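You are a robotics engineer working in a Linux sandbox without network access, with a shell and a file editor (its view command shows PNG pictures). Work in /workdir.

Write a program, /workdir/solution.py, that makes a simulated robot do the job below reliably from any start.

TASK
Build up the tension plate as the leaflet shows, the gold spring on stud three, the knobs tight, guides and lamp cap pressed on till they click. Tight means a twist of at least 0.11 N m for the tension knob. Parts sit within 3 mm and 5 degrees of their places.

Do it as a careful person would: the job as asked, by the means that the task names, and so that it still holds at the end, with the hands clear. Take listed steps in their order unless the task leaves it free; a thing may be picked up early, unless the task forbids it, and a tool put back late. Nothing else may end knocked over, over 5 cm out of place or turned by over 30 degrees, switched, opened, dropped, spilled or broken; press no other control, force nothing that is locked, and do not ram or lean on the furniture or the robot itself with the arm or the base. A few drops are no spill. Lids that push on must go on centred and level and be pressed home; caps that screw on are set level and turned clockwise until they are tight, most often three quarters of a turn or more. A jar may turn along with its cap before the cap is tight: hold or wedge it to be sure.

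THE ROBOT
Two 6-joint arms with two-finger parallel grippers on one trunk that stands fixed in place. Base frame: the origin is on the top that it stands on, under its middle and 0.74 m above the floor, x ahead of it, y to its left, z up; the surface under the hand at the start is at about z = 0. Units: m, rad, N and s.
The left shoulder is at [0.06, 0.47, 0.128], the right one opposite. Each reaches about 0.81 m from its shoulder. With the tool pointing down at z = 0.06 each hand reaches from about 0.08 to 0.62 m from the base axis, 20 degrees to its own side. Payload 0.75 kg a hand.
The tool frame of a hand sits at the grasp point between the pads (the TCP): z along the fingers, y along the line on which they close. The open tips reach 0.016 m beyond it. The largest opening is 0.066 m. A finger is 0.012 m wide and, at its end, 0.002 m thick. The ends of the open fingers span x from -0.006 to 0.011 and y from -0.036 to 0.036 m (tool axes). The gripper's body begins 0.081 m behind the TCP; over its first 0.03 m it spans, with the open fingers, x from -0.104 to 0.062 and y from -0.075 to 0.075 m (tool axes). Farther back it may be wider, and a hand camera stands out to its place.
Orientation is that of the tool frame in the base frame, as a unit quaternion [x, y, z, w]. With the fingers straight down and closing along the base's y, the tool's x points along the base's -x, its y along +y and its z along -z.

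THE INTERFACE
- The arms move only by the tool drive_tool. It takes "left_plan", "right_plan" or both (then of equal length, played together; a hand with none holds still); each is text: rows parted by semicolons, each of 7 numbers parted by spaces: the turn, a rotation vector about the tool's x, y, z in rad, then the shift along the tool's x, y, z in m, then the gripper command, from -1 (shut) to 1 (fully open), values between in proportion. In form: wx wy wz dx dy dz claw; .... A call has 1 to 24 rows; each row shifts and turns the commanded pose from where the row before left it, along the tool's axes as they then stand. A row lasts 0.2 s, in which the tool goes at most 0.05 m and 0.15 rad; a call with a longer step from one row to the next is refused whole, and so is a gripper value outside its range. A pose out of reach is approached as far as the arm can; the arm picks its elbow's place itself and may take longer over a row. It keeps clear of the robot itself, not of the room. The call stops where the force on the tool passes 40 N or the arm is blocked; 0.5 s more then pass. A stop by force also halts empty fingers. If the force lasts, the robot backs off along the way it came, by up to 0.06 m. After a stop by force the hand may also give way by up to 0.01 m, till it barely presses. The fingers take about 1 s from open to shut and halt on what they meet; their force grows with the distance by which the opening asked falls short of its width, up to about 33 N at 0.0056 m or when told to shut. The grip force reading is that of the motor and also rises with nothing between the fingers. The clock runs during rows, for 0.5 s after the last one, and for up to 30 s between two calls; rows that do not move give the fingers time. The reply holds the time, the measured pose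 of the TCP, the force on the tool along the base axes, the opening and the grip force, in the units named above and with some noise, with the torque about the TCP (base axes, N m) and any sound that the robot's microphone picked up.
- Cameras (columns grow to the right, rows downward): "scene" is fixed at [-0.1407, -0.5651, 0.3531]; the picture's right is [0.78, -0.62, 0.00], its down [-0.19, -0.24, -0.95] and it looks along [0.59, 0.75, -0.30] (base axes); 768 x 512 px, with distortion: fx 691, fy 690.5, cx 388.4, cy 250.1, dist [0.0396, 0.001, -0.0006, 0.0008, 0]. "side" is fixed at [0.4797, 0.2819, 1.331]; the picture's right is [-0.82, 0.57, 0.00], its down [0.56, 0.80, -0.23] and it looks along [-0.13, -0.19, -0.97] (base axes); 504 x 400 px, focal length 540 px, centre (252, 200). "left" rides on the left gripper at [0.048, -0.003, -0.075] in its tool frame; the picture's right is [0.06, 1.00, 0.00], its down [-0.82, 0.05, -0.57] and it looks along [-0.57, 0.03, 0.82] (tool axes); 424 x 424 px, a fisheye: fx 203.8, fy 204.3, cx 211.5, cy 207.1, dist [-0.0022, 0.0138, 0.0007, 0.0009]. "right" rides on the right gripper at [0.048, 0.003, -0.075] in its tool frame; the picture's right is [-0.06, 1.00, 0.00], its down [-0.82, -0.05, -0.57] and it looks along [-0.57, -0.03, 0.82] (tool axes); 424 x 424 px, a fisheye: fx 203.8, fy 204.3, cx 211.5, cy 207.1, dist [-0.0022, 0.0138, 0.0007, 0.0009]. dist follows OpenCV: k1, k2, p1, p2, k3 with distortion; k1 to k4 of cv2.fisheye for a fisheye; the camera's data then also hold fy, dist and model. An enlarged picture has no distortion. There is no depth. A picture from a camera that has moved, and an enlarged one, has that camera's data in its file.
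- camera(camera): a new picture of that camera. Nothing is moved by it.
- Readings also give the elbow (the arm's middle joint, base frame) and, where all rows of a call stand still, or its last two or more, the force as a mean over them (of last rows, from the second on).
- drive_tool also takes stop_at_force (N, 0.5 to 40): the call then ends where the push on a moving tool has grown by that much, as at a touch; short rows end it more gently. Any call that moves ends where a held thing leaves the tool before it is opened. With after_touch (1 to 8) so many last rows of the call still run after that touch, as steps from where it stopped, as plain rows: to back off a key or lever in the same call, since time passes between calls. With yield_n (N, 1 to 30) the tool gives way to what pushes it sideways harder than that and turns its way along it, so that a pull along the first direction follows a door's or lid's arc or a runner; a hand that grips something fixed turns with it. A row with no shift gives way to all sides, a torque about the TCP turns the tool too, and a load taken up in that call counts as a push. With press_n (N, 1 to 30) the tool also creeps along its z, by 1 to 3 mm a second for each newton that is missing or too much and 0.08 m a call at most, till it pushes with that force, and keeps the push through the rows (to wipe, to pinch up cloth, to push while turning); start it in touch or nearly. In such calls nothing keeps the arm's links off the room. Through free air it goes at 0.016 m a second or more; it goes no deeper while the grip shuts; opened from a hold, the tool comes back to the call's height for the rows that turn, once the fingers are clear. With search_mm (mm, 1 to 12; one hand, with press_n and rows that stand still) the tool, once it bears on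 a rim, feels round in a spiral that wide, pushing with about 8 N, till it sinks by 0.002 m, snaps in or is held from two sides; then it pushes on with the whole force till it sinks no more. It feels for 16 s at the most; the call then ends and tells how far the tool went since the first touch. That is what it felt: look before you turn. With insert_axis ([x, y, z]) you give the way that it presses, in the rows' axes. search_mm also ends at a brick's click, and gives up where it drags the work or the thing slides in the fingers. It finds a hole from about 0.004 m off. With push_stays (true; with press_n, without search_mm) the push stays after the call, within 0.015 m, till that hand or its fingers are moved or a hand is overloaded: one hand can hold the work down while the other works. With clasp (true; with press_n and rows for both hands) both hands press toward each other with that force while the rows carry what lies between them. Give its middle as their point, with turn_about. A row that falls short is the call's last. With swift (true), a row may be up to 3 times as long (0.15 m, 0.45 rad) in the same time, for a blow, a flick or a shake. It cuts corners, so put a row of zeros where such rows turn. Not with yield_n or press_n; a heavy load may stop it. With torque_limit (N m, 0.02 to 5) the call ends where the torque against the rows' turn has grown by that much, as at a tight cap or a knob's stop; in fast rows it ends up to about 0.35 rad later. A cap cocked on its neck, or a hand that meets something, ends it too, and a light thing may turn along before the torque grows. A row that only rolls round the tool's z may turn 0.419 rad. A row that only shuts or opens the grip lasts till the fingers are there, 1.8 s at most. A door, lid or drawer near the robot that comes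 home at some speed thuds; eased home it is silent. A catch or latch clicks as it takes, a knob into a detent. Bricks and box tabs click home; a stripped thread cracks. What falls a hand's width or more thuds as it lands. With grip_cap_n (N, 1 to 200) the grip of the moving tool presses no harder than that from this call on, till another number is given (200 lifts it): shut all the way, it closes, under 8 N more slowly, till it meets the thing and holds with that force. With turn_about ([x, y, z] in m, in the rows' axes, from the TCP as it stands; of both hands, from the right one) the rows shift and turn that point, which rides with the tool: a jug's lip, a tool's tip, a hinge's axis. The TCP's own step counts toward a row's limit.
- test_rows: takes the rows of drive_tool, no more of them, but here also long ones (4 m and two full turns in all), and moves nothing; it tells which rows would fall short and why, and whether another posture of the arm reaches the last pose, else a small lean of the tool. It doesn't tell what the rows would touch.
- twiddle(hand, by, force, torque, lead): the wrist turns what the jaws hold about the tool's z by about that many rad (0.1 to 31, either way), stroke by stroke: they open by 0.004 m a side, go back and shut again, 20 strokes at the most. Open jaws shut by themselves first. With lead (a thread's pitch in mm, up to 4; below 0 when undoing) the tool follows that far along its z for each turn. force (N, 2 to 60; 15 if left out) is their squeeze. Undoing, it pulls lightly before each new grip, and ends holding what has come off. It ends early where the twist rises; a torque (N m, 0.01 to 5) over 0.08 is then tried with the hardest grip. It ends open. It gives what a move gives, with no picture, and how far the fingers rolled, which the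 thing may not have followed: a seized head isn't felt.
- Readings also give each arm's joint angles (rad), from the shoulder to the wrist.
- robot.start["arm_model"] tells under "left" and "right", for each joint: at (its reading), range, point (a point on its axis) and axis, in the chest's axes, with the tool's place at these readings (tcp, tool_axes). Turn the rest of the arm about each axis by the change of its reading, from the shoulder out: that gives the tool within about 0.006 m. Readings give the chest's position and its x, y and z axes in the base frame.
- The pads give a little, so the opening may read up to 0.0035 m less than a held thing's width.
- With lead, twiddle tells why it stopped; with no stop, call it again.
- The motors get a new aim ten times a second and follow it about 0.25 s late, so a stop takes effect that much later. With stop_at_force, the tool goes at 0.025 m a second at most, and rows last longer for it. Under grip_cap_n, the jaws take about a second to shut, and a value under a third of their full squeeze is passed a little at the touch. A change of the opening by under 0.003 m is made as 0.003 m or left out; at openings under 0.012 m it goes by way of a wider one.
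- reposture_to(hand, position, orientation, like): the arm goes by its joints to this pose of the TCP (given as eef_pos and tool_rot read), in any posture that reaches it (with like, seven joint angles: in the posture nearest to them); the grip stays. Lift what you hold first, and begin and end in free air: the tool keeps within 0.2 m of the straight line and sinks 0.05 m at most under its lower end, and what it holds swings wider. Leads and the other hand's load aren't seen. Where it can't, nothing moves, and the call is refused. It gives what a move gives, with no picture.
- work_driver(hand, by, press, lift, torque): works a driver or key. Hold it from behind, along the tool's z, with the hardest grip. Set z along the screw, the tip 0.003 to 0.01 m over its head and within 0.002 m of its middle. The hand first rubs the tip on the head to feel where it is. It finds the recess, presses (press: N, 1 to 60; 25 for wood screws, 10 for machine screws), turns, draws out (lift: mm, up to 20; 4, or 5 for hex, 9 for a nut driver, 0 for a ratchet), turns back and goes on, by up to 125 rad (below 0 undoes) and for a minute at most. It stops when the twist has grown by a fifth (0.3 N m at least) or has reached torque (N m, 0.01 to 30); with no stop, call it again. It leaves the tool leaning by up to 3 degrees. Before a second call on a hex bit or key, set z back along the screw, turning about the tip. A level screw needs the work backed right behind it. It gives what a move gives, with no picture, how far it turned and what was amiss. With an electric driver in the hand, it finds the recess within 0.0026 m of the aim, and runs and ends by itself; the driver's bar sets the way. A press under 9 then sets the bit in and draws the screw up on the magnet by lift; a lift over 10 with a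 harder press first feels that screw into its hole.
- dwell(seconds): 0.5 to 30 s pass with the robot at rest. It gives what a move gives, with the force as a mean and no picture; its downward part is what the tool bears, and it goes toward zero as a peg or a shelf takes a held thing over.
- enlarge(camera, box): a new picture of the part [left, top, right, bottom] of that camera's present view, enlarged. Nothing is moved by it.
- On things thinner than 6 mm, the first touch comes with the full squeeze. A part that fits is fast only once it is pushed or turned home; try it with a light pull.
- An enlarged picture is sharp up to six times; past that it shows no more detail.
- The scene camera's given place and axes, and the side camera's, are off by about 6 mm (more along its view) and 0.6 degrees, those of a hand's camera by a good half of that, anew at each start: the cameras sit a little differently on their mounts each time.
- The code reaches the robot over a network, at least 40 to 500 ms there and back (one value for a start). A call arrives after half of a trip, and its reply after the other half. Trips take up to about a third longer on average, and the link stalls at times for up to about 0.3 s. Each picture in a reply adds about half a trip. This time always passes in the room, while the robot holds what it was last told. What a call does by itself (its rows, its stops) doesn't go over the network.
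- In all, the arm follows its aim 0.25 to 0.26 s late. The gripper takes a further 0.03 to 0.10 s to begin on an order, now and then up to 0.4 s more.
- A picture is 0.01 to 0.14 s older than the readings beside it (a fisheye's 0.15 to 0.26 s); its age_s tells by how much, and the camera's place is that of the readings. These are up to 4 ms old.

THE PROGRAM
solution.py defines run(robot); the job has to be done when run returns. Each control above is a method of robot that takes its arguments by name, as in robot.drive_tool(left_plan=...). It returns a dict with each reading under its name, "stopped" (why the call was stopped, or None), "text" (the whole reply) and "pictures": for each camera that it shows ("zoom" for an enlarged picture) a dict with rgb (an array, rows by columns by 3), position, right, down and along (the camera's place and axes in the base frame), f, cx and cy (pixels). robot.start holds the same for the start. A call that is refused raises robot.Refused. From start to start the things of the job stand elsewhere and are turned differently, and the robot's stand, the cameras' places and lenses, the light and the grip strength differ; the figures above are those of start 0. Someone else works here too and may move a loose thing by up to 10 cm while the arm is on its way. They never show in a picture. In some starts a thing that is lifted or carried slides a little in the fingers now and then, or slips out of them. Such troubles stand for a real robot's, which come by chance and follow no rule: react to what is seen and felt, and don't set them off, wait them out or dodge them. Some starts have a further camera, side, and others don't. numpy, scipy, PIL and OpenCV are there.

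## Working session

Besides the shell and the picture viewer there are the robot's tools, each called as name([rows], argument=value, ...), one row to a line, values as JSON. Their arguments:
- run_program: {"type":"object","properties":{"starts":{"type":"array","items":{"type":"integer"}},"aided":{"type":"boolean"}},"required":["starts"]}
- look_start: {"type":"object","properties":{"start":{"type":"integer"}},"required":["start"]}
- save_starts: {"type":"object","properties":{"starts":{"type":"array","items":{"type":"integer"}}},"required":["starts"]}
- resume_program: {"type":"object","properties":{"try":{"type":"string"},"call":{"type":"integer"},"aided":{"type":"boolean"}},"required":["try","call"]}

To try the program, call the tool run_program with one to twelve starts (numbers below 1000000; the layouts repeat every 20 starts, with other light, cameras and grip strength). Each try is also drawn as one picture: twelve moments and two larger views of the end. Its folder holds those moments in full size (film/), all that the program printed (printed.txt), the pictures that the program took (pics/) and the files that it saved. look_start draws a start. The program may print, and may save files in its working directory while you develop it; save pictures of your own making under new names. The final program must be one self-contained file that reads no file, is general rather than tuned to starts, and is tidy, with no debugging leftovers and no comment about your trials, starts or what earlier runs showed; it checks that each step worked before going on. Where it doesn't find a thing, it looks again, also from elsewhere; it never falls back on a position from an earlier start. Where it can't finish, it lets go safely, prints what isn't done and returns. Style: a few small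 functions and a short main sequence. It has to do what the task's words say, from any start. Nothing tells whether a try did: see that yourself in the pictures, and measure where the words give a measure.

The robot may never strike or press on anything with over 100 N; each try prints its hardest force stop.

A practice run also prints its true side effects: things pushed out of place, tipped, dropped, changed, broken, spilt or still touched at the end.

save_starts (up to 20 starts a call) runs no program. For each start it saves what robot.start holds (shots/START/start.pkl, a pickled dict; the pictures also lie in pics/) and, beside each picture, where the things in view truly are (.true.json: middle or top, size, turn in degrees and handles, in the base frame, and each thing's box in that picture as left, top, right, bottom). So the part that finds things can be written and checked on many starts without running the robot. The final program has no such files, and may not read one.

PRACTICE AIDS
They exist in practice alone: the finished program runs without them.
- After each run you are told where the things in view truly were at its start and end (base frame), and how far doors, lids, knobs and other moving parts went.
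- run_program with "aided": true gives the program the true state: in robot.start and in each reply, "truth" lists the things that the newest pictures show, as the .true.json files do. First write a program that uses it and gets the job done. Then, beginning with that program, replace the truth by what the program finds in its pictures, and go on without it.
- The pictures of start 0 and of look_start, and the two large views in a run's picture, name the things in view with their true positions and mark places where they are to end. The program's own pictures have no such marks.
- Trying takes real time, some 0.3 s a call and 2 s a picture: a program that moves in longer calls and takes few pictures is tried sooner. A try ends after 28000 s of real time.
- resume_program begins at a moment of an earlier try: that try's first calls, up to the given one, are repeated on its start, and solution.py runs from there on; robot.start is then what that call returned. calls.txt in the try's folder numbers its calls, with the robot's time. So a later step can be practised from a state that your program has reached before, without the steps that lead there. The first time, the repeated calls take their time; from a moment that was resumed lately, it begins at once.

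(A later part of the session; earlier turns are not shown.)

```bash
cd /workdir && cat dev/c_fit.py dev/d_calib.py
```

```text
# ---------------------------------------------------------------- fitting shapes to pictures

def edge_normals(view, T, points, tangents):
    uv = project(view.lens, carry(T, points))
    along = unit(project(view.lens, carry(T, points + 1e-5 * tangents)) - uv)
    return uv, np.c_[-along[:, 1], along[:, 0]]


def fit_edges(view, T, edges, strength, doubt, windows, swell=.1):
    """Refine the camera-frame pose T of a shape on the edges seen near its outline.

    edges(T) gives outline points and tangents, strength(inner, outer) rates a colour step, doubt is the
    covariance of T and swell how many pixels too large or small the shape may look. Returns the pose,
    its covariance and, for each outline point, whether an edge lies on it."""
    start, x, prior = T, np.zeros(7), np.linalg.cholesky(np.linalg.inv(doubt)).T
    for window in windows:
        points, tangents = edges(T)
        uv, normals = edge_normals(view, T, points, tangents)
        s = np.arange(-window - 2, window + 2.01, .5)
        colours = view.sample(uv[:, None] + (s[None, :, None] + x[6]) * normals[:, None])
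        rating = strength(colours[:, :-4], colours[:, 4:])
        best = np.clip((rating * (1 - .3 * (s[2:-2] / window) ** 2)).argmax(1), 1, len(s) - 6)
        a, m, c = (rating[np.arange(len(best)), best + k] for k in (-1, 0, 1))
        reach = x[6] + s[best + 2] + .25 * np.clip((a - c) / np.minimum(a - 2 * m + c, -1e-6), -2, 2)
        found = (m > 1) & (m >= np.maximum(a, c)) & view.shows(carry(T, points))
        seen = uv + normals * reach[:, None]

        def miss(x):
            return ((project(view.lens, carry(nudge(start, x), points)) - seen) * normals).sum(1) + x[6]

        for scale in (window / 2, window / 4, window / 6, window / 6):
            weight = found / np.sqrt(1 + (miss(x) / scale) ** 2) / (window / 3)
            x, information = solve(lambda x: np.r_[miss(x) * weight, prior @ x[:6], x[6] / swell], x, 1)
        T = nudge(start, x)
    return T, np.linalg.inv(information)[:6, :6], found & (np.abs(miss(x)) < windows[-1] / 3)


def finger_edges(opening):
    """The end and the far edge of both pads, in the tool frame."""
    points, tangents, t = [], [], np.linspace(.15, .85, 14)[:, None]
    for side in (-1, 1):
        y = side * (opening / 2 - .0001)
        corners = np.array([[.0083, y, .016], [-.0015, y, .016], [-.0049, y + side * .0009, .006]])
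        for a, b in zip(corners, corners[1:]):
            points.append(a + (b - a) * t)
            tangents.append(np.tile(side * (b - a), (len(t), 1)))
    return np.vstack(points), unit(np.vstack(tangents))


def finger_step(inner, outer):
    return np.log((outer.max(-1) + 10) / (inner.max(-1) + 10)) / .15


def measure_mount(arm):
    """The nudges of the given mount to where the hand's camera truly sits: one if it sees its fingertips clearly."""
    points, tangents = finger_edges(arm.reading('opening'))
    view, T = arm.look(carry(arm.pose, points), 20), inv(arm.given_mount)
    normals = 4 * edge_normals(view, T, points, tangents)[1]
    shifts = np.mgrid[-10:11, -10:11, -20:21:2].reshape(3, -1).T * .001
    uv = project(view.lens, carry(T, points) + shifts[:, None])
    score = np.clip(finger_step(view.sample(uv - normals), view.sample(uv + normals)), 0, 5).mean(1)
    doubt, roll = spread(.005, 1e-5), .012 * unit(arm.given_mount[:3, 3] - GRIP)
    doubt[3:, 3:] += np.outer(roll, roll)
    T, _, on = fit_edges(view, frame(p=shifts[score.argmax()]) @ T, lambda _: (points, tangents), finger_step, doubt, (8, 6, 4, 2, 2))
    return [gap(arm.given_mount, inv(T))] * bool(on.reshape(4, -1).mean(1).min() > .6)


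# ---------------------------------------------------------------- the plate

PLATE_TOP, PLATE_HALF = .030, np.array([.115, .06])
STUDS = np.array([[-.078, .018, 0], [-.012, .018, 0], [.054, .018, 0]])
HOLES = np.array([[-.078, -.036, 0], [-.012, -.036, 0], [.054, -.036, 0]])
LAMP = np.array([.096, -.032, 0])
STUD_HEIGHT = .042
SIDES = np.array([[1, 0, 0], [0, 1, 0], [-1, 0, 0], [0, -1, 0]])


def plate_outline():
    corners = np.array([[-1, -1, 0], [1, -1, 0], [1, 1, 0], [-1, 1, 0], [-1, -1, 0]]) * [*PLATE_HALF, 0]
    points, tangents = [], []
    for a, b in zip(corners, corners[1:]):
        steps = np.arange(.005, np.linalg.norm(b - a) - .004, .003)[:, None]
        points.append(a + unit(b - a) * steps)
        tangents.append(np.tile(unit(b - a), (len(steps), 1)))
    return np.vstack(points), np.vstack(tangents)


RIM, RIM_ALONG = plate_outline()


def plate_step(inner, outer):
    pale = (inner[..., 2] > .66 * inner[..., 0]) & (inner[..., 2] > 60)
    return (inner[..., 2] - outer[..., 2]) / 8 * (pale & (outer.max(-1) > .3 * inner.max(-1)))


def search_plate(view, centre, span, yaws):
    """The best score and place for a pale rectangle of the plate's size on darker wood."""
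    grid = np.arange(-span - .15, span + .15, .003)
    rgb, valid = view.plan(frame(p=[*centre[:2], PLATE_TOP]), grid, grid)
    pale = np.clip((rgb[..., 2] / (rgb[..., 0] + 1) - .7) / .08, -1, 1) * (valid & (rgb.max(2) > 55))
    X, Y = np.meshgrid(*[np.arange(-47, 48) * .003] * 2)
    best = (-1, 0, 0, 0)
    for yaw in yaws:
        out = np.maximum(np.abs(X * np.cos(yaw) + Y * np.sin(yaw)) - PLATE_HALF[0],
                         np.abs(Y * np.cos(yaw) - X * np.sin(yaw)) - PLATE_HALF[1])
        inner, outer = (out < 0) * (1 + 2. * (out > -.012)), (out > 0) & (out < .014)
        pattern = (.6 * inner / inner.sum() - .4 * outer / outer.sum()).astype(np.float32)
        _, score, _, (i, j) = cv2.minMaxLoc(cv2.matchTemplate(pale.astype(np.float32), pattern, cv2.TM_CCORR))
        best = max(best, (score, centre[0] + grid[i + 47], centre[1] + grid[j + 47], yaw))
    return best[0], frame(rot(UP * best[3]), [best[1], best[2], PLATE_TOP])


def fit_plate(view, plate, doubt=spread((.02, .02, .01), .07), windows=(12, 12, 8, 5, 3, 2, 1.5, 1.5)):
    """The plate's camera-frame pose, its covariance and the share of each side that was seen."""
    T, doubt, on = fit_edges(view, inv(view.eye) @ plate, lambda _: (RIM, RIM_ALONG), plate_step, doubt, windows)
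    return T, doubt, np.array([on[RIM_ALONG @ d > .5].mean() for d in SIDES])


def right_way_round(view, T):
    """T or its half turn, whichever has the dark holes and lamp stub where they belong."""
    marks = np.vstack([HOLES, LAMP, LAMP + UP * .005])
    options = [T, T @ frame(rot(UP * np.pi))]
    return min(options, key=lambda T: view.sample(project(view.lens, carry(T, marks))).mean())


def heading(T):
    return np.arctan2(T[1, 0], T[0, 0])


def rim_in_view(arm, plate, poses):
    """For each tool pose, the share of the plate's long and short sides that its camera sees past the fingers."""
    P = np.array([carry(inv(T @ arm.mount) @ plate, RIM) for T in poses])
    u, v = np.moveaxis(project(arm.lens, P) - [arm.lens['cx'], arm.lens['cy']], -1, 0)
    seen = (np.hypot(u, v) < 195) & (v < -10)
    sides = np.array([seen[:, RIM_ALONG @ d > .5].mean(1) for d in SIDES])
    return np.minimum(sides[::2].max(0), sides[1::2].max(0))


# ---------------------------------------------------------------- calibration

STATIONS = [(.27, .45, .21, 0), (.41, .45, .21, -.2), (.41, .26, .21, -.2), (.39, .08, .21, -.2), (.31, .12, .23, -.1),
            (.24, .07, .22, .15), (.15, .22, .21, .1), (.27, .26, .21, .1)]


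def sweep(arm, aside=0.):
    """Pictures of this arm's half of the bench, taken this far aside from the usual places.
    The camera's mount is measured on the way if it is not yet known."""
    views, nudges, arm.claw = [], [], 1.
    for x, y, z, pitch in STATIONS:
        arm.travel(hanging([x - abs(aside) / 2, (y + aside) * arm.sign, z], 10 * aside * arm.sign, pitch))
        views.append(arm.look())
        if arm.mount is arm.given_mount and x < .4 and len(nudges) < 3:
            nudges += measure_mount(arm)
    if nudges:
        arm.mount = nudge(arm.given_mount, np.mean(nudges, axis=0))
    return views


def viewpoints(arm, plate):
    """Postures from which the arm's camera sees the whole plate past its fingers."""
    rng, found = np.random.default_rng(0), []
    for _ in range(30000):
        lean = np.r_[rng.normal(0, .35, 2), 0]
        p = plate[:3, 3] * [1, 1, 0] + rng.uniform([-.2, -.3, .14], [.1, .3, .26])
        T = turned(hanging(p, rng.uniform(-np.pi, np.pi)), lean, p)
        P = carry(inv(T @ arm.mount) @ plate, RIM[::8])
        u, v = (project(arm.lens, P) - [arm.lens['cx'], arm.lens['cy']]).T
        clear = (np.hypot(u, v) < 185) & ((v < -42) | (np.abs(u) < 45))
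        if carry(T, BODY)[:, 2].min() > .125 and clear.mean() > .9 and np.linalg.norm(lean) < .7 and P[:, 2].mean() < .33 and room_around(T) > .035:
            q = arm.posture(T)
            if q is not None and np.linalg.norm(arm.wrist(T)) < .59:
                found.append(q)
            if len(found) == 60:
                break
    return found


class Calibration:
    """Joint offsets and camera mounts of both arms and the plate's pose, fitted to views of the plate."""
    ARM = np.array([.05] * 6 + [.0004, .0004, .001] + [.007] * 3)
    SPREAD = np.r_[ARM, ARM, .05, .05, .003, .02, .02, .3]

    def __init__(self, arms, plate):
        self.arms, self.first_plate, self.plate = arms, plate, plate
        self.mounts = [arm.mount for arm in arms]
        self.x, self.information, self.sights = np.zeros(30), np.diag(self.SPREAD ** -2.), []

    def parts(self, x, arm):
        k = self.arms.index(arm)
        mount = nudge(frame(p=GRIP), x[12 * k + 6:12 * k + 12]) @ frame(p=-GRIP) @ self.mounts[k]
        return x[12 * k:12 * k + 6], mount, nudge(self.first_plate, x[24:])

    def predict(self, x, arm, read):
        offset, mount, plate = self.parts(x, arm)
        return inv(arm.fk(read + offset) @ mount) @ plate

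    def doubt(self, arm, read):
        """Covariance of the plate's pose as this arm would see it."""
        T = self.predict(self.x, arm, read)
        J = np.array([gap(T, self.predict(self.x + 1e-6 * e, arm, read)) / 1e-6 for e in np.eye(30)]).T
        return J @ np.linalg.solve(self.information, J.T)

    def misses(self, x):
        return [weight @ gap(T, self.predict(x, arm, read)) for arm, read, T, weight in self.sights]

    def add(self, view):
        """Take in a view if it shows all four sides of the plate."""
        _, guess = search_plate(view, self.plate[:3, 3], .06, heading(self.plate) + np.arange(-.2, .21, .04))
        for start in (self.plate, guess):
            T, doubt, sides = fit_plate(view, start)
            if sides.min() > .4 and sides.mean() > .7:
                break
        else:
            return False
        noise = .5 * doubt + spread(.0002, .001)
        self.sights.append((view.arm, view.read, T, np.linalg.cholesky(np.linalg.inv(noise)).T))
        view.arm.white = np.median(view.sample(project(view.lens, carry(T, .9 * RIM))), axis=0)
        trust = np.ones(len(self.sights))
        for _ in range(3):
            self.x, self.information = solve(
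                lambda x: np.r_[(np.array(self.misses(x)) * trust[:, None]).ravel(), x / self.SPREAD], self.x, 1)
            trust = 1 / np.sqrt(1 + np.square(self.misses(self.x)).sum(1) / 30)
        for arm in self.arms:
            arm.offset, arm.mount, self.plate = self.parts(self.x, arm)
        return True

    def extend(self, arm, count=8):
        """Look at the plate from the postures in which the arm is known least."""
        options, noise = viewpoints(arm, self.plate), spread(.0003, .002)
        while count and options:
            gain = [np.linalg.slogdet(self.doubt(arm, q - arm.offset) + noise)[1] for q in options]
            arm.travel(arm.fk(options.pop(int(np.argmax(gain)))))
            count -= self.add(arm.look(carry(self.plate, RIM), 25))
        if count or np.median(np.square(self.misses(self.x)).sum(1)) > 60:
            raise Trouble('the plate could not be seen well enough to calibrate')


def find_plate(bench, views):
    """The plate's rough pose from the view that shows it best. If none shows all of it, it is looked at anew."""
    for attempt in range(6):
        found = [(*search_plate(view, [.3, .05], .36, np.arange(0, np.pi, .06)), view) for view in views]
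        found.sort(key=lambda f: -f[0])
        for score, plate, view in found:
            T, _, sides = fit_plate(view, plate)
            if score > .35 and sides.min() > .3:
                P = view.eye @ right_way_round(view, T)
                return frame(rot(UP * heading(P)), [P[0, 3], P[1, 3], PLATE_TOP])
        arm, views = bench.use(bench.arms[attempt % 2]), []
        for q in viewpoints(arm, found[0][1])[attempt::20]:
            arm.travel(arm.fk(q))
            views.append(arm.look())
        views.append(found[0][2])
    raise Trouble('the plate was not found')
```

```bash
cd /workdir && cat dev/f_plan.py dev/g_hand.py
```

```text
# ---------------------------------------------------------------- planning

DEGREES = np.arange(-180, 180, 5)
PITCHES = np.array([frame(DOWN @ rot([0, pitch, 0])) for pitch in np.radians(DEGREES)])
SPINS = np.array([frame(rot(UP * yaw)) for yaw in YAWS])
POOR_VIEW = np.maximum(-DEGREES, 0) / 4  # the cost of fitting a part with the camera on the low side
RELAY_COST = 7
TRAY_HALF, TRAY_TOP = np.array([.1, .086]), .021
HAND_POINTS = np.vstack([BODY, finger_points(.028, (.012, .026, .04, .055, .07))])
Route = namedtuple('Route', 'cost picker grip fitter pitch')


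class Bench:
    """The arms and what is known of the things around them."""

    def __init__(self, robot):
        self.arms = [Arm(robot, 'left'), Arm(robot, 'right')]
        self.plate = None
        self.trays = []  # poses of the boards that the parts come on
        self.loose = []  # (kind, place) of the parts still to be fitted
        self.snags = []  # tool poses that something unseen stood in the way of
        self.asides = cycle((0, .05, -.05))

    def use(self, arm):
        """Take the other arm out of this one's way."""
        self.arms[self.arms[0] is arm].park()
        return arm

    def clearance(self, poses):
        """How far the hand stays from everything but the thing between its fingers."""
        posts = [(*p[:2], .018, .086) for p in carry(self.plate, STUDS)]
        posts += [(*p[:2], .012, .05) for p in carry(self.plate, [*HOLES, LAMP])]
        posts += [(*p[:2], kind.radius + .004, p[2] + .014) for kind, p in self.loose]
        room, tips, P = room_around(poses), carry(poses, GRIP[None])[:, 0], carry(poses, HAND_POINTS)
        for x, y, radius, top in posts:
            gaps = np.maximum(np.hypot(P[..., 0] - x, P[..., 1] - y) - radius, P[..., 2] - top).min(1)
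            room = np.minimum(room, np.where(flat_distance(tips, [x, y, 0]) < .02, 1, gaps))
        return room

    def crowding(self, poses, opening):
        """The cost of having the open fingers near the side of the plate or a tray, or where they snagged before."""
        points, cost = finger_points(opening, np.arange(0, .03, .004)), np.zeros(poses.shape[:-2])
        for slab, half in [(self.plate, PLATE_HALF)] + [(tray, TRAY_HALF) for tray in self.trays]:
            P = carry(inv(slab) @ poses, points)
            beside = (np.abs(P[..., :2].mean(-2)) > half).any(-1) & (P[..., 2].min(-1) < 0)
            room = np.maximum((np.abs(P[..., :2]) - half).max(-1), P[..., 2]).min(-1)
            cost += beside * np.maximum(.005 - room, 0) ** 2 / .001 ** 2
        for snag in self.snags:
            cost += 100 * (np.linalg.norm(carry(poses, GRIP[None])[..., 0, :] - carry(snag, GRIP), axis=-1) < .006)
        return cost

    def cost(self, arm, poses):
        """How awkward each of these tool poses is: 0 is easy, and it is infinite if it can't be taken."""
        flat = poses.reshape(-1, 4, 4)
        slope = np.abs(flat[:, 2, 1])
        cost = np.where((slope < .3) & (lean(flat) < .72), (lean(flat) + slope) / .1, np.inf)
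        some = cost < np.inf
        if some.any():
            room = self.clearance(flat[some])
            cost[some] += arm.strain(flat[some]) + np.where(room < 0, np.inf, np.maximum(.015 - room, 0) / .003)
        return cost.reshape(poses.shape[:-2])

    def easiest(self, arm, poses, extra=0):
        cost = self.cost(arm, poses) + extra
        if cost.min() == np.inf:
            raise Trouble(f'the {arm.side} arm finds no way to reach there')
        return poses.reshape(-1, 4, 4)[cost.argmin()]

    def pivot(self, place, height, roll, upright):
        """An arm and a pose at this height over a place in which it can roll its wrist so far both ways.
        The hand leans the less for it, the greater `upright` is."""
        leans = [np.zeros(3)] + [by * np.array([np.cos(a), np.sin(a), 0])
                                 for by in (.04, .08, .12, .16, .22, .3, .45, .6) for a in YAWS[::2]]
        poses = np.array([turned(hanging(place, yaw), by, place) for by in leans for yaw in YAWS]) @ frame(p=-height * UP)
        rolled = poses[:, None] @ np.array([frame(rot(UP * by)) for by in np.linspace(-roll, roll, 9)])
        free = self.clearance(rolled.reshape(-1, 4, 4)).reshape(-1, 9).min(1) > .003
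        cost = np.array([np.where(free & (np.abs(arm.rough_postures(poses)[:, 5]) < 2.85 - roll), arm.strain(poses), np.inf)
                         + lean(poses) * upright + flat_distance(place, arm.shoulder) for arm in self.arms])
        if cost.min() == np.inf:
            raise Trouble('no hand can turn above a part')
        k, best = np.unravel_index(cost.argmin(), cost.shape)
        return self.use(self.arms[k]), poses[best]


def lean(poses):
    return np.arccos(np.clip(-poses[..., 2, 2], -1, 1))


def is_lying(pose):
    return abs(pose[2, 2]) < .7


def lowest_tip(poses, opening):
    """The height of the lowest corner of the fingertips."""
    return carry(poses, cube(GRIP, np.array([.005, opening / 2, 0])))[..., 2].min(-1)


def pick_opening(kind, pose):
    return kind.opening - .008 * is_lying(pose)


def grips_at(height):
    """Tool poses in a part's frame with the fingertips on its axis, by their pitch to it and their turn about it."""
    return frame(p=UP * height) @ SPINS @ PITCHES[:, None] @ frame(p=-GRIP)


def grips(kind, pose):
    """Tool poses that take a resting part. The first of them, one row for each pitch, leave the upper end of a part
    that is not upright free for the other hand; a lying part can also be taken farther up."""
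    lying, rows = is_lying(pose), []
    for hold in (.001, .5 * kind.height, .85 * kind.height) if lying else [kind.hold if pose[2, 2] > 0 else .0065]:
        rows.append(pose @ grips_at(hold))
        rows[-1][..., 2, 3] += carry(pose, UP * hold)[2] - .004 * lying - lowest_tip(rows[-1], pick_opening(kind, pose))
    return np.vstack(rows)


def grip_costs(bench, kind, pose, lift=0.):
    """The cost of the easiest grip in each row, for both arms, if the part must also be held this much higher."""
    poses = grips(kind, pose)
    extra = np.where(lean(poses) < .62, bench.crowding(poses, pick_opening(kind, pose)), np.inf)
    costs = [[bench.cost(arm, raised(poses, height)) for height in {0, lift}] for arm in bench.arms]
    return (np.max(costs, 1) + extra).min(-1)


def route(bench, take, put, one_grip):
    """The cheapest way with these grip costs: in one grip, or else from hand to hand."""
    if one_grip:
        k, row = np.unravel_index((take + put).argmin(), take.shape)
        return Route((take + put).min(), bench.arms[k], row, bench.arms[k], row)
    take = take[:, :len(PITCHES)]
    ways = [Route(take[k].min() + put[1 - k].min(), bench.arms[k], take[k].argmin(), bench.arms[1 - k], put[1 - k].argmin())
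            for k in (0, 1)]
    return min(ways, key=lambda way: way.cost)


def stages(kind, spots, axes):
    """Poses in which a part rests on these spots with its upper end along these axes."""
    return [resting(kind, spot + UP * (kind.height / 2 if axis[2] else kind.radius), axis) for spot in spots for axis in axes]


def relay(bench, kind, pose, take, put, spots):
    """The cheapest way to a set-down on one of the spots, counting the way on from there, and the pose at the spot."""
    options = []
    for stage in stages(kind, spots, LYING[::4] if is_lying(pose) else [pose[:3, 2]]):
        between = grip_costs(bench, kind, stage)
        way, onward = route(bench, take, between, True), route(bench, between, put, stage[2, 2] > .7)
        options.append((way._replace(cost=way.cost + RELAY_COST + onward.cost), stage))
    return options


def free_spots(arm):
    """Some places in the middle of the bench where the wood is bare and flat."""
    grid, spots = np.arange(-.2, .2, .002), []
    plane = frame(p=[.28, 0, .01])
    arm.travel(hanging([.28, .048 * arm.sign, .255], arm.sign * np.pi / 2))
    view = arm.look()
    rgb, valid = view.plan(plane, grid, grid)
    a, b, light = tones(view, cv2.GaussianBlur(rgb, (0, 0), .8))
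    step = sum(cv2.morphologyEx(t, cv2.MORPH_GRADIENT, np.ones((4, 4))) for t in (a, b, .4 * light))
    bare = valid & (step < .12) & (a + b > .12)
    room = cv2.distanceTransform(bare.astype(np.uint8), cv2.DIST_L2, 5) * .002
    X, Y = np.meshgrid(grid, grid)
    places = carry(plane, np.dstack([X, Y, 0 * X - .004]))
    room *= (places[..., 0] > .14) & (places[..., 0] < .44)
    dbg_save('spots', (view, rgb, step, room.copy()))
    while room.max() > .026 and len(spots) < 12:
        spots.append(places.reshape(-1, 3)[room.argmax()].copy())
        room *= flat_distance(places, spots[-1]) > .04
    return spots


def meeting(giver, taker, kind, pitch):
    """Where the giver should hold the part for the taker, and the taker's grip in the part's frame."""
    holds = grips_at(kind.hold)[pitch]
    R = (giver.load @ holds)[:, :3, :3]
    misfit = np.abs(R[:, 1, 1]) if kind.radius > .009 else 1 - np.abs(R[:, 1, 1]) + np.maximum(R[:, 2, 0], 0)
    turns = np.array([frame(R) for R in Rotation.random(4000, random_state=0).as_matrix()])
    best = (np.inf, None, None)
    for hold, x, y in product(holds[misfit < misfit.min() + .02], (.24, .3, .36), (-.06, 0, .06)):
        gives = frame(p=[x, y, .22]) @ turns @ frame(p=-GRIP)
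        takes = gives @ giver.load @ hold
        cost = 2 * lean(takes) / .1 + lean(gives) / .1
        for arm, poses in ((giver, gives), (taker, takes), (taker, takes @ frame(p=-.1 * UP))):
            apart = (poses[:, 1, 2] * arm.sign < .05) & (room_around(poses) > .04)
            cost += np.where(apart, arm.strain(poses), np.inf)
        if cost.min() < best[0]:
            best = (cost.min(), gives[cost.argmin()], hold)
    if best[0] == np.inf:
        raise Trouble(f'the hands find no way to pass on the {kind.name}')
    return best[1:]


# ---------------------------------------------------------------- finding things

def note_parts(bench, views):
    """Add the parts that these views show to the bench's list, each as it is seen from most nearly above."""
    for kind, place, slant in sorted((part for view in views for part in spot_parts(view)), key=lambda part: part[2]):
        known = any(flat_distance(place, p) < .025 for _, p in bench.loose)
        if not known and slant < .75 and .1 < place[0] < .56 and abs(place[1]) < .58:
            bench.loose.append((kind, place))


def note_trays(bench):
    """Where the two trays lie, told from the rows of parts that stand on them."""
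    for kinds in (((DISC,), (SEAT,)), ((SPRING, GOLD), (KNOB,))):
        rows = [[place for kind, place in bench.loose if kind in row] for row in kinds]
        if all(rows):
            middle, outer = (np.median(row, axis=0) for row in rows)
            bench.trays.append(frame(rot(UP * np.arctan2(*(outer - middle)[1::-1])), [*middle[:2], TRAY_TOP]))


def survey(bench):
    """List the loose parts anew, each time looking from other places."""
    aside, bench.loose = next(bench.asides), []
    note_parts(bench, [view for arm in bench.arms for view in sweep(bench.use(arm), aside)])
    dbg('parts', aside, len(bench.loose), [(k.name, p[:2] * 1e3) for k, p in bench.loose])


def look_twice(arm, T, place, after=lambda: None):
    """Two close pictures of a place from either side, by a roll of the wrist about the pose T."""
    arm.claw = 1.
    arm.travel(T @ frame(rot(-1.3 * UP)))
    views = [arm.look(cube(place, .02))]
    after()
    arm.must(arm.roll(2.6))
    views.append(arm.look(cube(place, .02)))
    after()
    return views


def measure(bench, kind, place):
    """The pose of the part of this kind at about this place, or None if it isn't there."""
    views = look_twice(*bench.pivot(place, .095, 1.3, 10), place)
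    seen = [min(spot_parts(view, place, .06), key=lambda part: flat_distance(part[1], place), default=None) for view in views]
    if None in seen or kind not in [part[0] for part in seen]:
        dbg('not seen', kind.name, place * 1e3, [s and s[0].name for s in seen])
        dbg_save('unseen', (views, kind, place))
        return None
    middle, span = crossing(views, [part[1] for part in seen]), np.array([.004, .004, .008])
    fits = [match_part(views, kind, [resting(kind, middle, axis) for axis in axes], span)
            for axes in (attitudes(kind)[:1], attitudes(kind)[1:]) if axes]
    pose, share = max(fits, key=lambda fit: fit[1] + .08 * (fit[0][2, 2] > .9))
    dbg('measured', kind.name, 'spot', place * 1e3, 'foot', pose[:3, 3] * 1e3, 'axis', pose[:3, 2], np.array([f[1] for f in fits]))
    dbg_save('measure', (views, kind, fits[0][0], pose))
    axis = unit(pose[:3, 2] * [1, 1, 0]) if is_lying(pose) else UP * np.sign(pose[2, 2])
    return resting(kind, carry(pose, kind.middle), axis) if share > .3 else None


def find(bench, kind, near):
    """The pose of a loose part of this kind. If none is where it was seen, the bench is searched again."""
    for search in range(4):
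        if search:
            survey(bench)
        likely = [part for part in bench.loose if part[0] is kind or search > 1 and part[0].colour == kind.colour]
        for part in sorted(likely, key=lambda part: flat_distance(part[1], near) + (part[0] is not kind)):
            pose = measure(bench, kind, part[1])
            if pose is not None or part[0] is kind:
                bench.loose = [other for other in bench.loose if other is not part]
            if pose is not None:
                return pose
    raise Trouble(f'no {kind.name} was found')


def move_plate(bench, P):
    """Take P as the plate's pose. Its tilt is known better from before, unless it has clearly changed."""
    if angle(P[:3, 2], bench.plate[:3, 2]) < .004:
        P = frame(rot(UP * (heading(P) - heading(bench.plate))) @ bench.plate[:3, :3], P[:3, 3])
    bench.plate = P


def refit_plate(bench, arm):
    """Measure the plate anew from where the hand is, so that both are known in the same terms."""
    expected = rim_in_view(arm, bench.plate, [arm.pose])[0]
    if expected > .35:
        view = arm.look()
        T, _, sides = fit_plate(view, bench.plate, spread((.005, .005, .001), (.003, .003, .03)), (6, 4, 3, 2, 1.5, 1.5))
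        dbg('   plate', gap(bench.plate, view.eye @ T) * 1e3, sides, round(expected, 2))
        if min(sides[::2].max(), sides[1::2].max()) < max(.17, .33 * expected):
            raise Trouble('the plate is no longer where it was')
        move_plate(bench, view.eye @ T)


def follow_plate(bench, arm):
    """Look at the whole plate from afar, in case it was moved. Tells how far it was."""
    before, options = bench.plate, [arm.q]
    for attempt in range(6):
        options = viewpoints(arm, bench.plate) or options
        arm.travel(arm.fk(options[attempt * len(options) // 6]))
        view = arm.look()
        _, guess = search_plate(view, bench.plate[:3, 3], .14, heading(before) + np.arange(-1.5, 1.51, .04))
        for start in (bench.plate, guess):
            T, _, sides = fit_plate(view, start, spread((.02, .02, .002), (.01, .01, .07)))
            dbg('   whole plate', gap(before, view.eye @ T) * 1e3, sides)
            if sides.min() > .3 and sides.mean() > .6:
                move_plate(bench, view.eye @ T)
                return flat_distance(carry(before, RIM), carry(bench.plate, RIM)).max()
        move_plate(bench, guess)
    bench.plate = before
    raise Trouble('the plate can not be found again')


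# ---------------------------------------------------------------- handling parts

def check_load(arm, kind, tilt=.015):
    """Measure how the part lies in the fingers; it is trouble if they don't hold it."""
    view = arm.look(cube(carry(arm.pose @ arm.load, kind.middle), .016))
    expected = view.tool @ arm.load
    pose, share = track_part(view, kind, expected, .004, tilt)
    dbg('   load', kind.name, (inv(view.tool) @ pose)[:3, 3] * 1e3, 'change', gap(expected, pose) * [1e3, 1e3, 1e3, 57, 57, 57], round(share, 2), arm.reading('opening'))
    dbg_save('load', (view, kind, expected, pose))
    if share < .22 or not .002 < arm.reading('opening') < 2 * kind.radius + .003:
        raise Trouble(f'the {kind.name} is not held properly')
    arm.load = inv(view.tool) @ pose


def approach(arm, kind, pose, T, way, opening):
    """Come along `way` to the tool pose T, corrected by a last look at the part.
    Gives the part's pose, or None if the fingers meet something on the way."""
    arm.claw = opening / .033 - 1
    arm.travel(frame(p=-.03 * way) @ T)
    view = arm.look(cube(carry(pose, kind.middle), .02))
    seen, share = track_part(view, kind, pose, .006)
    by = carry(seen, kind.middle) - carry(pose, kind.middle)
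    dbg('  grasp', arm.side, 'lean', round(np.degrees(lean(T))), 'stretch', round(np.linalg.norm(arm.wrist(T)), 3), 'moved', by * 1e3, round(share, 2))
    dbg_save('grasp', (view, kind, pose, seen))
    if share < .22:
        raise Trouble(f'the {kind.name} is no longer where it was')
    goal = carry(T, GRIP) + by
    for _ in range(2):
        met = arm.close_in(GRIP, goal, (18, 11, 6, 2, 0, 0), 12, way)
        dbg('   at', (carry(arm.pose, GRIP) - goal) * 1e3, met and 'STOP')
        if not met or (goal - carry(arm.pose, GRIP)) @ way < .0028:
            return frame(p=by) @ pose
    return None


def shut_on(arm, kind, pose):
    """Shut the fingers on a part, which the pads centre and square up."""
    if not .002 < arm.set_jaws(0, 20 if kind is WASHER else 200) < 2 * kind.radius + .003:
        raise Trouble(f'the fingers missed the {kind.name}')
    load = inv(arm.pose) @ pose
    axis = unit(load[:3, 2] * [1, kind.height < kind.radius, 1])
    across = unit(np.cross([0, 1, 0], axis))
    R = np.c_[across, np.cross(axis, across), axis]
    arm.load = frame(R, carry(load, kind.middle) * [1, 0, 1] - R @ kind.middle)


def pick(bench, arm, kind, pose, row):
    """Take up a resting part with one of the grips in this row."""
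    options, opening = grips(kind, pose)[row], pick_opening(kind, pose)
    T = bench.easiest(bench.use(arm), options, bench.crowding(options, opening))
    seen = approach(arm, kind, pose, T, -UP, opening)
    if seen is None:
        bench.snags.append(T)
        bench.loose.append((kind, carry(pose, kind.middle)))
        raise Trouble(f'something stands in the way of the fingers beside the {kind.name}')
    shut_on(arm, kind, seen)
    arm.withdraw(UP * .05)
    check_load(arm, kind)


def release(arm, kind, way=UP):
    arm.load = None
    arm.set_jaws(kind.opening)
    arm.withdraw(way * .05)


def set_down(bench, arm, kind, stage):
    """Lower the held part to about this pose until it rests on the wood, and let go."""
    T = bench.easiest(arm, stage @ SPINS @ inv(arm.load))
    arm.travel(raised(T, .03))
    for _ in range(5):
        height = arm.pose[2, 3]
        left = height - T[2, 3] + .012
        stopped = arm.shift(-UP * left, rows=int(left / .003) + 1, stop_at_force=5)
        dbg('   touch', (arm.pose @ arm.load)[:3, 3] * 1e3, arm.reading('ft_force'), stopped and 'STOP')
        if not stopped or height - arm.pose[2, 3] < .002:
            break
    bench.loose.append((kind, carry(arm.pose @ arm.load, kind.middle)))
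    release(arm, kind)


def put_away(bench, arm, kind):
    """Set the held part down on the nearest thing to hand that is bare wood."""
    options = stages(kind, free_spots(bench.use(arm)), [UP, -UP] + LYING[::4])
    if not options:
        raise Trouble(f'there is no room to put the {kind.name} down')
    set_down(bench, arm, kind, min(options, key=lambda stage: bench.cost(arm, stage @ SPINS @ inv(arm.load)).min()))


def hand_over(giver, taker, kind, pitch):
    """Pass the part to the other hand, which takes it by its upper end."""
    G, hold = meeting(giver, taker, kind, pitch)
    giver.move(raised(giver.pose, .2 - giver.pose[2, 3]), G)
    check_load(giver, kind)
    pose = giver.pose @ giver.load
    T = pose @ hold @ frame(p=-.09 * UP)
    T = T @ frame(rot(-UP * (taker.rough_postures(T[None]) * taker.mirror)[0, 5]))
    views = look_twice(taker, T, carry(pose, kind.middle))
    seen, share = match_part(views, kind, [pose], np.full(3, .006), tilt=.03)
    dbg('   offered', gap(pose, seen) * [1e3, 1e3, 1e3, 57, 57, 57], round(share, 2))
    dbg_save('offer', (views, kind, pose, seen))
    if share > .22:
        seen = approach(taker, kind, seen, seen @ hold, (seen @ hold)[:3, 2], kind.opening)
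    if share <= .22 or seen is None:
        raise Trouble(f'the {kind.name} could not be passed to the other hand')
    shut_on(taker, kind, seen)
    release(giver, kind, -giver.pose[:3, 2])
    giver.park()
    check_load(taker, kind)
```

```bash
cd /workdir && cat dev/h_job.py dev/x_dbg.py
```

```text
# ---------------------------------------------------------------- the job

# A step puts a part on a site of the plate. Heights above the plate: foot is where the part's lower end comes to rest
# when it is set on, gate where that end meets the stud or hole, floor the lowest that the fingertips may go.
Step = namedtuple('Step', 'name kind site foot gate floor')
STEPS = [Step(f'{kind.name} on stud {n + 1}', kind, STUDS[n], foot, STUD_HEIGHT, floor)
         for kinds, foot, floor in (([WASHER] * 3, 0, .0008), ([DISC] * 3, .004, .0008), ([SEAT] * 3, .012, .0128),
                                    ([SPRING, SPRING, GOLD], .014, .0215), ([KNOB] * 3, .038, 0))
         for n, kind in enumerate(kinds)]
STEPS += [Step(f'{GUIDE.name} in hole {n + 1}', GUIDE, HOLES[n], -.01, 0, .001) for n in range(3)]
STEPS += [Step(CAP.name, CAP, LAMP, 0, .01, .001)]
THREAD, PITCH = .006, .001  # how far a knob goes down its stud, in all and by one turn
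STROKE = 5.4                # how far the wrist turns a knob at a time


def above(bench, step, height):
    """The pose at this height over the step's site."""
    return bench.plate @ frame(p=step.site + UP * height)


def fetch(bench, step):
    """Get a part for this step into the hand that will fit it, by way of the bench or the other hand if need be."""
    kind, goal = step.kind, above(bench, step, step.foot)
    near = goal[:3, 3]
    for relays in range(3):
        pose = find(bench, kind, near)
        take = grip_costs(bench, kind, pose)
        put = grip_costs(bench, kind, goal, step.gate + .016 - step.foot) + POOR_VIEW
        way, stage = route(bench, take, put, pose[2, 2] > .7), None
        dbg(' route', round(way.cost, 1), way.picker.side, DEGREES[way.grip], way.fitter.side, DEGREES[way.pitch], 'least', round(take.min() + put.min(), 1))
        if way.cost > take.min() + put.min() + RELAY_COST + 3 + 10 * relays:
            spots = free_spots(bench.use(bench.arms[take.min(1).argmin()]))
            way, stage = min([(way, None)] + relay(bench, kind, pose, take, put, spots), key=lambda option: option[0].cost)
            dbg(' relay', len(spots), round(way.cost, 1), way.picker.side, way.grip // 72, DEGREES[way.grip % 72], stage is not None and stage[:3, 2:].T.ravel())
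        if way.cost == np.inf:
            break
        pick(bench, way.picker, kind, pose, way.grip)
        if stage is None:
            if way.fitter is not way.picker:
                hand_over(way.picker, way.fitter, kind, way.pitch)
            return way.fitter
        set_down(bench, way.picker, kind, stage)
        near = stage[:3, 3]
    raise Trouble(f'the {kind.name} is out of reach')


def feel_foot(arm, gate):
    """Touch down beside the opening. The height of the touch tells how far the part is along the camera's line of
    sight, which a picture does not."""
    foot = arm.load[:3, 3]
    arm.close_in(foot, gate + .0045 * arm.pose[:3, 1], (11, 7, 4, 2), 8)
    arm.creep(4, -UP)
    held = arm.pose @ arm.load
    error, sight = held[2, 3] - gate[2], held[:3, 3] - (arm.pose @ arm.mount)[:3, 3]
    dbg('   felt', (held[:3, 3] - gate) * 1e3, extra(arm))
    if abs(error) < .003:
        arm.load = inv(arm.pose) @ frame(p=-sight * error / sight[2]) @ held
    arm.withdraw(UP * .016)


def lower(bench, arm, step):
    """Lower the held part onto its stud or into its hole, feeling for the way in if need be. Tells whether it is in."""
    gate, down = above(bench, step, step.gate)[:3, 3], -bench.plate[:3, 2]
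    shallow = step.kind in (KNOB, GUIDE)
    if shallow:
        feel_foot(arm, gate)
    foot = arm.load[:3, 3]
    fingers = lowest_tip(arm.pose, step.kind.opening) - carry(arm.pose, foot)[2]
    depth = step.gate - max(step.foot + .0008, step.floor - fingers)
    gaps = [-mm for mm in (2, 5, 9, 16, 24, 31, 36) if mm < depth * 1000 - 2] + [-depth * 1000] * 2
    arm.close_in(foot, gate, (11, 8, 6, 4, 2, 1), way=down)
    dbg('   gate', (carry(arm.pose, foot) - gate) * 1e3, 'tilt', (arm.pose @ arm.load)[:2, 2] * 57)
    for search in range(2):
        if search:
            arm.creep(6, down, search_mm=3)
            dbg('   search', (carry(arm.pose, foot) - gate) * 1e3, extra(arm))
        if not (shallow and search):
            arm.close_in(foot, gate, gaps, 8, down)
        dbg('   down', (carry(arm.pose, foot) - gate) * 1e3, 'of', round(depth * 1e3, 1), arm.reading('ft_force'), arm.reply['stopped'] and 'STOP')
        if (carry(arm.pose, foot) - gate) @ down > (.002 if shallow else .005):
            return True
    return False


def insert(bench, arm, step):
    """Bring the held part to its site, set it on and let go."""
    def options(height):
        return above(bench, step, height) @ SPINS @ inv(arm.load)

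    over = options(step.gate + .016)
    cost = bench.cost(arm, options(step.foot)) + bench.cost(arm, over)
    spin = (cost + 8 * np.maximum(.8 - rim_in_view(arm, bench.plate, over), 0)).argmin()
    if cost[spin] == np.inf:
        raise Trouble(f'the {step.kind.name} can not be brought to its place')
    dbg('  insert', arm.side, 'cost', round(cost[spin], 1), 'stretch', round(np.linalg.norm(arm.wrist(over[spin])), 3), 'lean', round(np.degrees(lean(over[spin]))))
    bench.use(arm).travel(options(.06)[spin])
    refit_plate(bench, arm)
    for attempt in range(3):
        if step.gate < .03 or attempt:
            arm.move(options(step.gate + .018)[spin])
            refit_plate(bench, arm)
        check_load(arm, step.kind, .05 if attempt else .015)
        free = arm.wrench
        if lower(bench, arm, step):
            if arm.wrench[2] - free[2] > 4:
                arm.bear(0, arm.load[:3, 3], free)
            return release(arm, step.kind)
        arm.withdraw(UP * .02)
    raise Trouble(f'the {step.kind.name} would not go on')


def inspect(bench, step):
    """How far above the step's foot height its part sits, or None if it isn't there."""
    kind = step.kind
    place = above(bench, step, step.foot + kind.height / 2)[:3, 3]
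    arm, T = bench.pivot(place, .095, 1.3, 10)
    views = look_twice(arm, T, place, lambda: refit_plate(bench, arm))
    pose = above(bench, step, step.foot)
    if kind in (SPRING, GOLD):
        dbg('  inspect', kind.name, np.array([coil_texture(view, pose) for view in views]) * 100)
        dbg_save('inspect', (views, kind, pose, pose))
        return 0. if np.mean([coil_texture(view, pose) for view in views]) > .028 else None
    seen, share = match_part(views, kind, [pose], np.array([.002, .002, .008]))
    dbg('  inspect', kind.name, arm.side, gap(pose, seen) * [1e3, 1e3, 1e3, 57, 57, 57], round(share, 2))
    dbg_save('inspect', (views, kind, pose, seen))
    return gap(pose, seen)[2] if share > .38 else None


def pull_tight(arm):
    """Turn the knob on with the full grip, a little at a time, bearing down to keep the plate from turning along.
    Tells whether the twist grew to well over 0.11 N m."""
    arm.must(arm.roll(.1))
    friction, twists = max(arm.wrench[5], .03), [0.]
    arm.set_jaws(0)
    arm.bear(7, GRIP, arm.wrench)
    while min(twists[-2:]) < .17 and len(twists) < (24 if max(twists) > .07 else 7):
        arm.must(arm.roll(.05))
        twists.append(arm.wrench[5] - friction)
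    dbg('   twist', round(friction, 2), np.array(twists))
    return min(twists[-2:]) >= .17


def centre_on_knob(arm, goal):
    """Bring the open fingers round the knob, with the wrist's axis on its stud."""
    axis = UP * GRIP[2]
    miss = carry(arm.pose, axis) - goal
    if np.hypot(*miss[:2]) > .002 or abs(miss[2]) > .003:
        if miss[2] < .01:
            arm.withdraw(UP * .014)
        arm.close_in(axis, goal, (20, 12, 8, 5, 2, 0, 0), 12)
        dbg('    centred', miss * 1e3, (carry(arm.pose, axis) - goal) * 1e3)
        if carry(arm.pose, axis)[2] > goal[2] + .005:
            raise Trouble('the fingers do not get round the knob')


def tighten(bench, step, rise):
    """Screw the knob down stroke by stroke with a light grip, and pull it tight once it gets stiff."""
    arm, T = bench.pivot(above(bench, step, step.foot + KNOB.hold)[:3, 3], GRIP[2], STROKE / 2, 100)
    dbg('  tighten', arm.side, 'lean', round(np.degrees(lean(T)), 1), 'stretch', round(np.linalg.norm(arm.wrist(T)), 3))
    arm.claw = KNOB.opening / .033 - 1
    arm.travel(raised(T, .035))
    refit_plate(bench, arm)
    middle, stiff = arm.read[5], False
    for stroke in range(20):
        arm.must(arm.roll((middle - arm.read[5]) * arm.mirror[5] - STROKE / 2))
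        centre_on_knob(arm, above(bench, step, step.foot + KNOB.hold + max(rise, -THREAD))[:3, 3])
        if stiff and pull_tight(arm):
            return release(arm, KNOB)
        if not .018 < arm.set_jaws(0, 12) < .028:
            raise Trouble('the knob is not on its stud')
        wound, span = arm.read[5], (middle - arm.read[5]) * arm.mirror[5] + STROKE / 2
        stiff = arm.roll(span, .3, span * PITCH / 2 / np.pi, torque_limit=.12) or rise < -THREAD - .001
        rise -= abs(arm.read[5] - wound) * PITCH / 2 / np.pi
        dbg('   stroke', stroke, 'rise', round(rise * 1e3, 1), 'q6', round(arm.read[5], 2), arm.wrench, arm.reading('opening'), str(stiff)[:70])
        arm.set_jaws(KNOB.opening)
    raise Trouble('the knob does not get tight')


def press_home(bench, step):
    """Press on the part's top with the shut fingers, harder and harder until it clicks. Tells whether it did."""
    def top():
        return above(bench, step, step.foot + step.kind.height)[:3, 3]

    poses = frame(p=top()) @ SPINS @ PITCHES[:, None] @ frame(p=-GRIP)
    arm = bench.use(min(bench.arms, key=lambda arm: (bench.cost(arm, poses) + 20 * lean(poses)).min()))
    arm.claw = -1.
    arm.travel(raised(bench.easiest(arm, poses, 20 * lean(poses)), .035))
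    refit_plate(bench, arm)
    arm.close_in(GRIP, top(), (22, 16, 12), 10)
    free, clicks = arm.wrench, arm.clicks
    arm.close_in(GRIP, top(), (9, 7, 5, 3, 1, -1), 5)
    dbg('   top', arm.side, 'lean', round(np.degrees(lean(arm.pose))), (carry(arm.pose, GRIP) - top()) * 1e3, arm.wrench - free)
    for force in (8, 13, 18, 23, 28, 32, 36, 40, 45):
        if arm.clicks > clicks or carry(arm.pose, GRIP)[2] < top()[2] - .004 or arm.bear(force, GRIP, free):
            break
        dbg('   press', force, (carry(arm.pose, GRIP) - top()) * 1e3, arm.wrench - free, extra(arm))
    arm.bear(0, GRIP, free)
    arm.withdraw(UP * .05)
    return arm.clicks > clicks


def fasten(bench, step, rise):
    """Make a part fast that has been set on and sits this far above its foot height, and see that it is."""
    if step.kind is KNOB:
        tighten(bench, step, rise)
        rise = inspect(bench, step)
        done = rise is not None and rise + THREAD < .002
    elif step.kind in (GUIDE, CAP):
        clicked = press_home(bench, step)
        rise = inspect(bench, step)
        done = rise is not None and rise < (.0025 if clicked else .0007)
    else:
        done = rise < .0028
    if not done:
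        raise Trouble(f'the {step.kind.name} does not sit home')


def clear_hands(bench):
    """Take both hands off the work; one that still holds a part keeps it. Gives that arm, if there is one."""
    for arm in bench.arms:
        if arm.reading('opening') < .002:
            arm.load = None
    holder = next((arm for arm in bench.arms if arm.load is not None), None)
    for arm in sorted(bench.arms, key=lambda arm: arm is holder):
        if arm is not holder:
            arm.load = None
            arm.set_jaws(min(arm.reading('opening') + .014, .066))
        if arm.pose[2, 3] < SAFE or arm is not holder and abs(arm.pose[1, 3]) < .2:
            arm.withdraw(.05 * (UP if arm.pose[2, 3] < SAFE else -arm.pose[:3, 2]))
        if arm is not holder:
            arm.park()
    return holder


def recover(bench, step):
    """Get back to a known state after trouble. Gives an arm that can go on with the part it holds, if there is one."""
    holder = clear_hands(bench)
    moved = follow_plate(bench, bench.use(holder or bench.arms[0]))
    if holder and moved < .005:
        put_away(bench, holder, step.kind)
    return holder if moved >= .005 else None


def carry_out(bench, step, again):
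    """Do one step. When it is tried again, it goes on from whatever state it was left in."""
    arm = recover(bench, step) if again else None
    rise = inspect(bench, step) if again and not arm else None
    if rise is None:
        insert(bench, arm or fetch(bench, step), step)
        rise = inspect(bench, step)
    if rise is None:
        raise Trouble(f'the {step.kind.name} is not in its place')
    fasten(bench, step, rise)


def prepare(bench):
    """Find the plate and the parts, and calibrate both arms on the plate."""
    views, aside = [], next(bench.asides)
    for arm in bench.arms:
        arm.offset, arm.mount = np.zeros(6), arm.given_mount
        arm.park()
    for arm in bench.arms[::-1]:
        views += sweep(bench.use(arm), aside)
        if arm.mount is arm.given_mount:
            raise Trouble('the fingertips could not be seen')
    calibration = Calibration(bench.arms, find_plate(bench, views))
    for arm in bench.arms:
        calibration.extend(bench.use(arm))
    bench.plate = calibration.plate
    note_parts(bench, views)
    note_trays(bench)
    dbg_save('sweep', views)
    dbg('plate', bench.plate[:3, 3] * 1e3, 'heading', round(np.degrees(heading(bench.plate)), 1), 'tilt', bench.plate[:2, 2] * 57, 'misfit', np.square(calibration.misses(calibration.x)).sum(1).round())
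    dbg('parts', len(bench.loose), [(k.name, p[:2] * 1e3) for k, p in bench.loose if k in (GUIDE, CAP)], {k.name: sum(k is j for j, _ in bench.loose) for k, _ in bench.loose})


def wind_up(bench, kind):
    """Put down a part that is still held and take both hands out of the way."""
    holder = clear_hands(bench)
    if holder:
        put_away(bench, holder, kind)
        holder.park()


def persist(robot, name, tries, action):
    """Try an action until it goes through without trouble; it is told whether it is being tried again."""
    for attempt in range(tries):
        try:
            action(attempt > 0)
            return True
        except (Trouble, robot.Refused) as trouble:
            print(f'{name}: {trouble}')
            dbg('TROUBLE', name, trouble)
    return False


def run(robot):
    robot = dbg_start(robot)
    bench, steps = Bench(robot), list(STEPS)
    if persist(robot, 'looking round', 3, lambda again: prepare(bench)):
        while steps and persist(robot, steps[0].name, 8, lambda again: carry_out(bench, steps[0], again)):
            print('done:', steps.pop(0).name)
            dbg_step(bench, steps)
    persist(robot, 'clearing the hands', 3, lambda again: wind_up(bench, steps and steps[0].kind))
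    for step in steps:
        print('NOT DONE:', step.name)
    dbg_step(bench, steps)


# ---- development only
import pickle, time, os
np.set_printoptions(precision=2, suppress=True, linewidth=200)
class Counting:
    def __init__(s, robot): s._r = robot; s.start = robot.start; s.Refused = robot.Refused; s.n = 0; s.log = []
    def __getattr__(s, name):
        if name.startswith('_'): raise AttributeError(name)
        f = getattr(s._r, name)
        def call(**kw):
            r = f(**kw); s.n += 1
            s.log.append((s.n, name, kw, {k: v for k, v in r.items() if k != 'pictures'}))
            return r
        return call
    def __getstate__(s): return {'n': s.n, 'start': s.start, 'log': []}
    def __setstate__(s, d): s.__dict__.update(d)
def _vget(s):
    d = dict(s.__dict__); d.pop('rgb'); return d
def _vset(s, d):
    s.__dict__.update(d); s.rgb = cv2.GaussianBlur(s.lens['rgb'].astype(np.float32), (0, 0), .6)
View.__getstate__ = _vget; View.__setstate__ = _vset
class _P(pickle.Pickler):
    def persistent_id(s, o):
        if isinstance(o, type) and o.__name__ in ('View', 'Arm', 'Calibration', 'Counting', 'Bench', 'Step'): return o.__name__
        if type(o).__name__ == 'Kind': return [k for k, v in globals().items() if v is o and k.isupper()][0]
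class _U(pickle.Unpickler):
    def persistent_load(s, n): return globals()[n]
def save(o, f):
    with open(f, 'wb') as h: _P(h).dump(o)
def load(f):
    with open(f, 'rb') as h: return _U(h).load()
def fix_white(D):
    for a in D['arms']:
        if hasattr(a,'white'): continue
        cs=[]
        for v in D['views']:
            if v.arm is not a: continue
            r,ok=v.plan(D['cal'].plate,np.arange(-.1,.1,.005),np.arange(-.05,.05,.005)); ok&=r.max(2)>90
            if ok.sum()>100: cs.append(np.median(r[ok],0))
        a.white=np.median(cs,0)
def box(p,w): return p+np.array([[x,y,z] for x in(-w,w) for y in(-w,w) for z in(-w/2,w/2)])*[1,1,1]
def say(a,tag): dbg(tag,a.reply['t'],'tips',carry(a.pose,GRIP)*1e3,'F',a.reading('ft_force'),'open',a.reading('opening'),'grip',a.reading('grasp_force'),extra(a))

_R = [None]
def dbg(*a):
    r = _R[0]
    print(f'[{r.n} {next((l[3]["t"] for l in r.log[::-1] if "t" in l[3]), 0):.0f}]' if r is not None and r.log else '', *a, file=open('dbg.txt', 'a'))
def old_bench(robot, f):
    D = load(f); fix_white(D); b = Bench.__new__(Bench); b.arms = D['arms']; b.plate = D['cal'].plate; b.loose = []
    for a in b.arms: a.robot = robot; a.load = None; a.clicks = 0; a.mirror = np.array([-a.sign, 1, 1, -a.sign, 1, -a.sign])
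    note_parts(b, D['views'])
    return b
def wake(robot, f):
    b = load(f)
    for a in b.arms: a.robot = robot
    b.asides = cycle((0, .05, -.05))
    return b
def keep(bench):

    b = _copy.copy(bench); b.__dict__.pop('debug', None); b.__dict__.pop('views', None); b.__dict__.pop('calibration', None); b.asides = None
    save(b, f'state{_R[0].n}.pkl')

def extra(a): return [l for l in a.reply['text'].split('\n') if not l.startswith(('left', 'right', 'chest', 't:', 'stops so', 'truth'))]

import copy as _copy
_S = []
def _freeze(o):
    if isinstance(o, View):
        v = View.__new__(View); v.__dict__.update(o.__dict__); v.arm = _copy.copy(o.arm); v.arm.robot = None; v.arm.reply = None
        v.arm.lens = {k: x for k, x in v.arm.lens.items() if k != 'rgb'}; v.rgb = None
        return v
    return type(o)(map(_freeze, o)) if type(o) in (list, tuple) else o
def dbg_save(tag, o):
    if _R[0] is not None: _S.append((_R[0].n, tag, _freeze(o)))
def dump(robot):
    pickle.dump(robot.log, open('log.pkl', 'wb')); save(_S, 'seen.pkl')

_T0 = time.time()
def dbg_start(robot):
    import atexit
    _R[0] = Counting(robot); atexit.register(dump, _R[0])
    return _R[0]
def dbg_step(bench, steps):
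    dbg('DONE; next', steps and steps[0].name, 'real', round(time.time() - _T0), 'cpu', round(time.process_time()))
    keep(bench)
    if len(steps) % 3 == 0: dump(_R[0])
```

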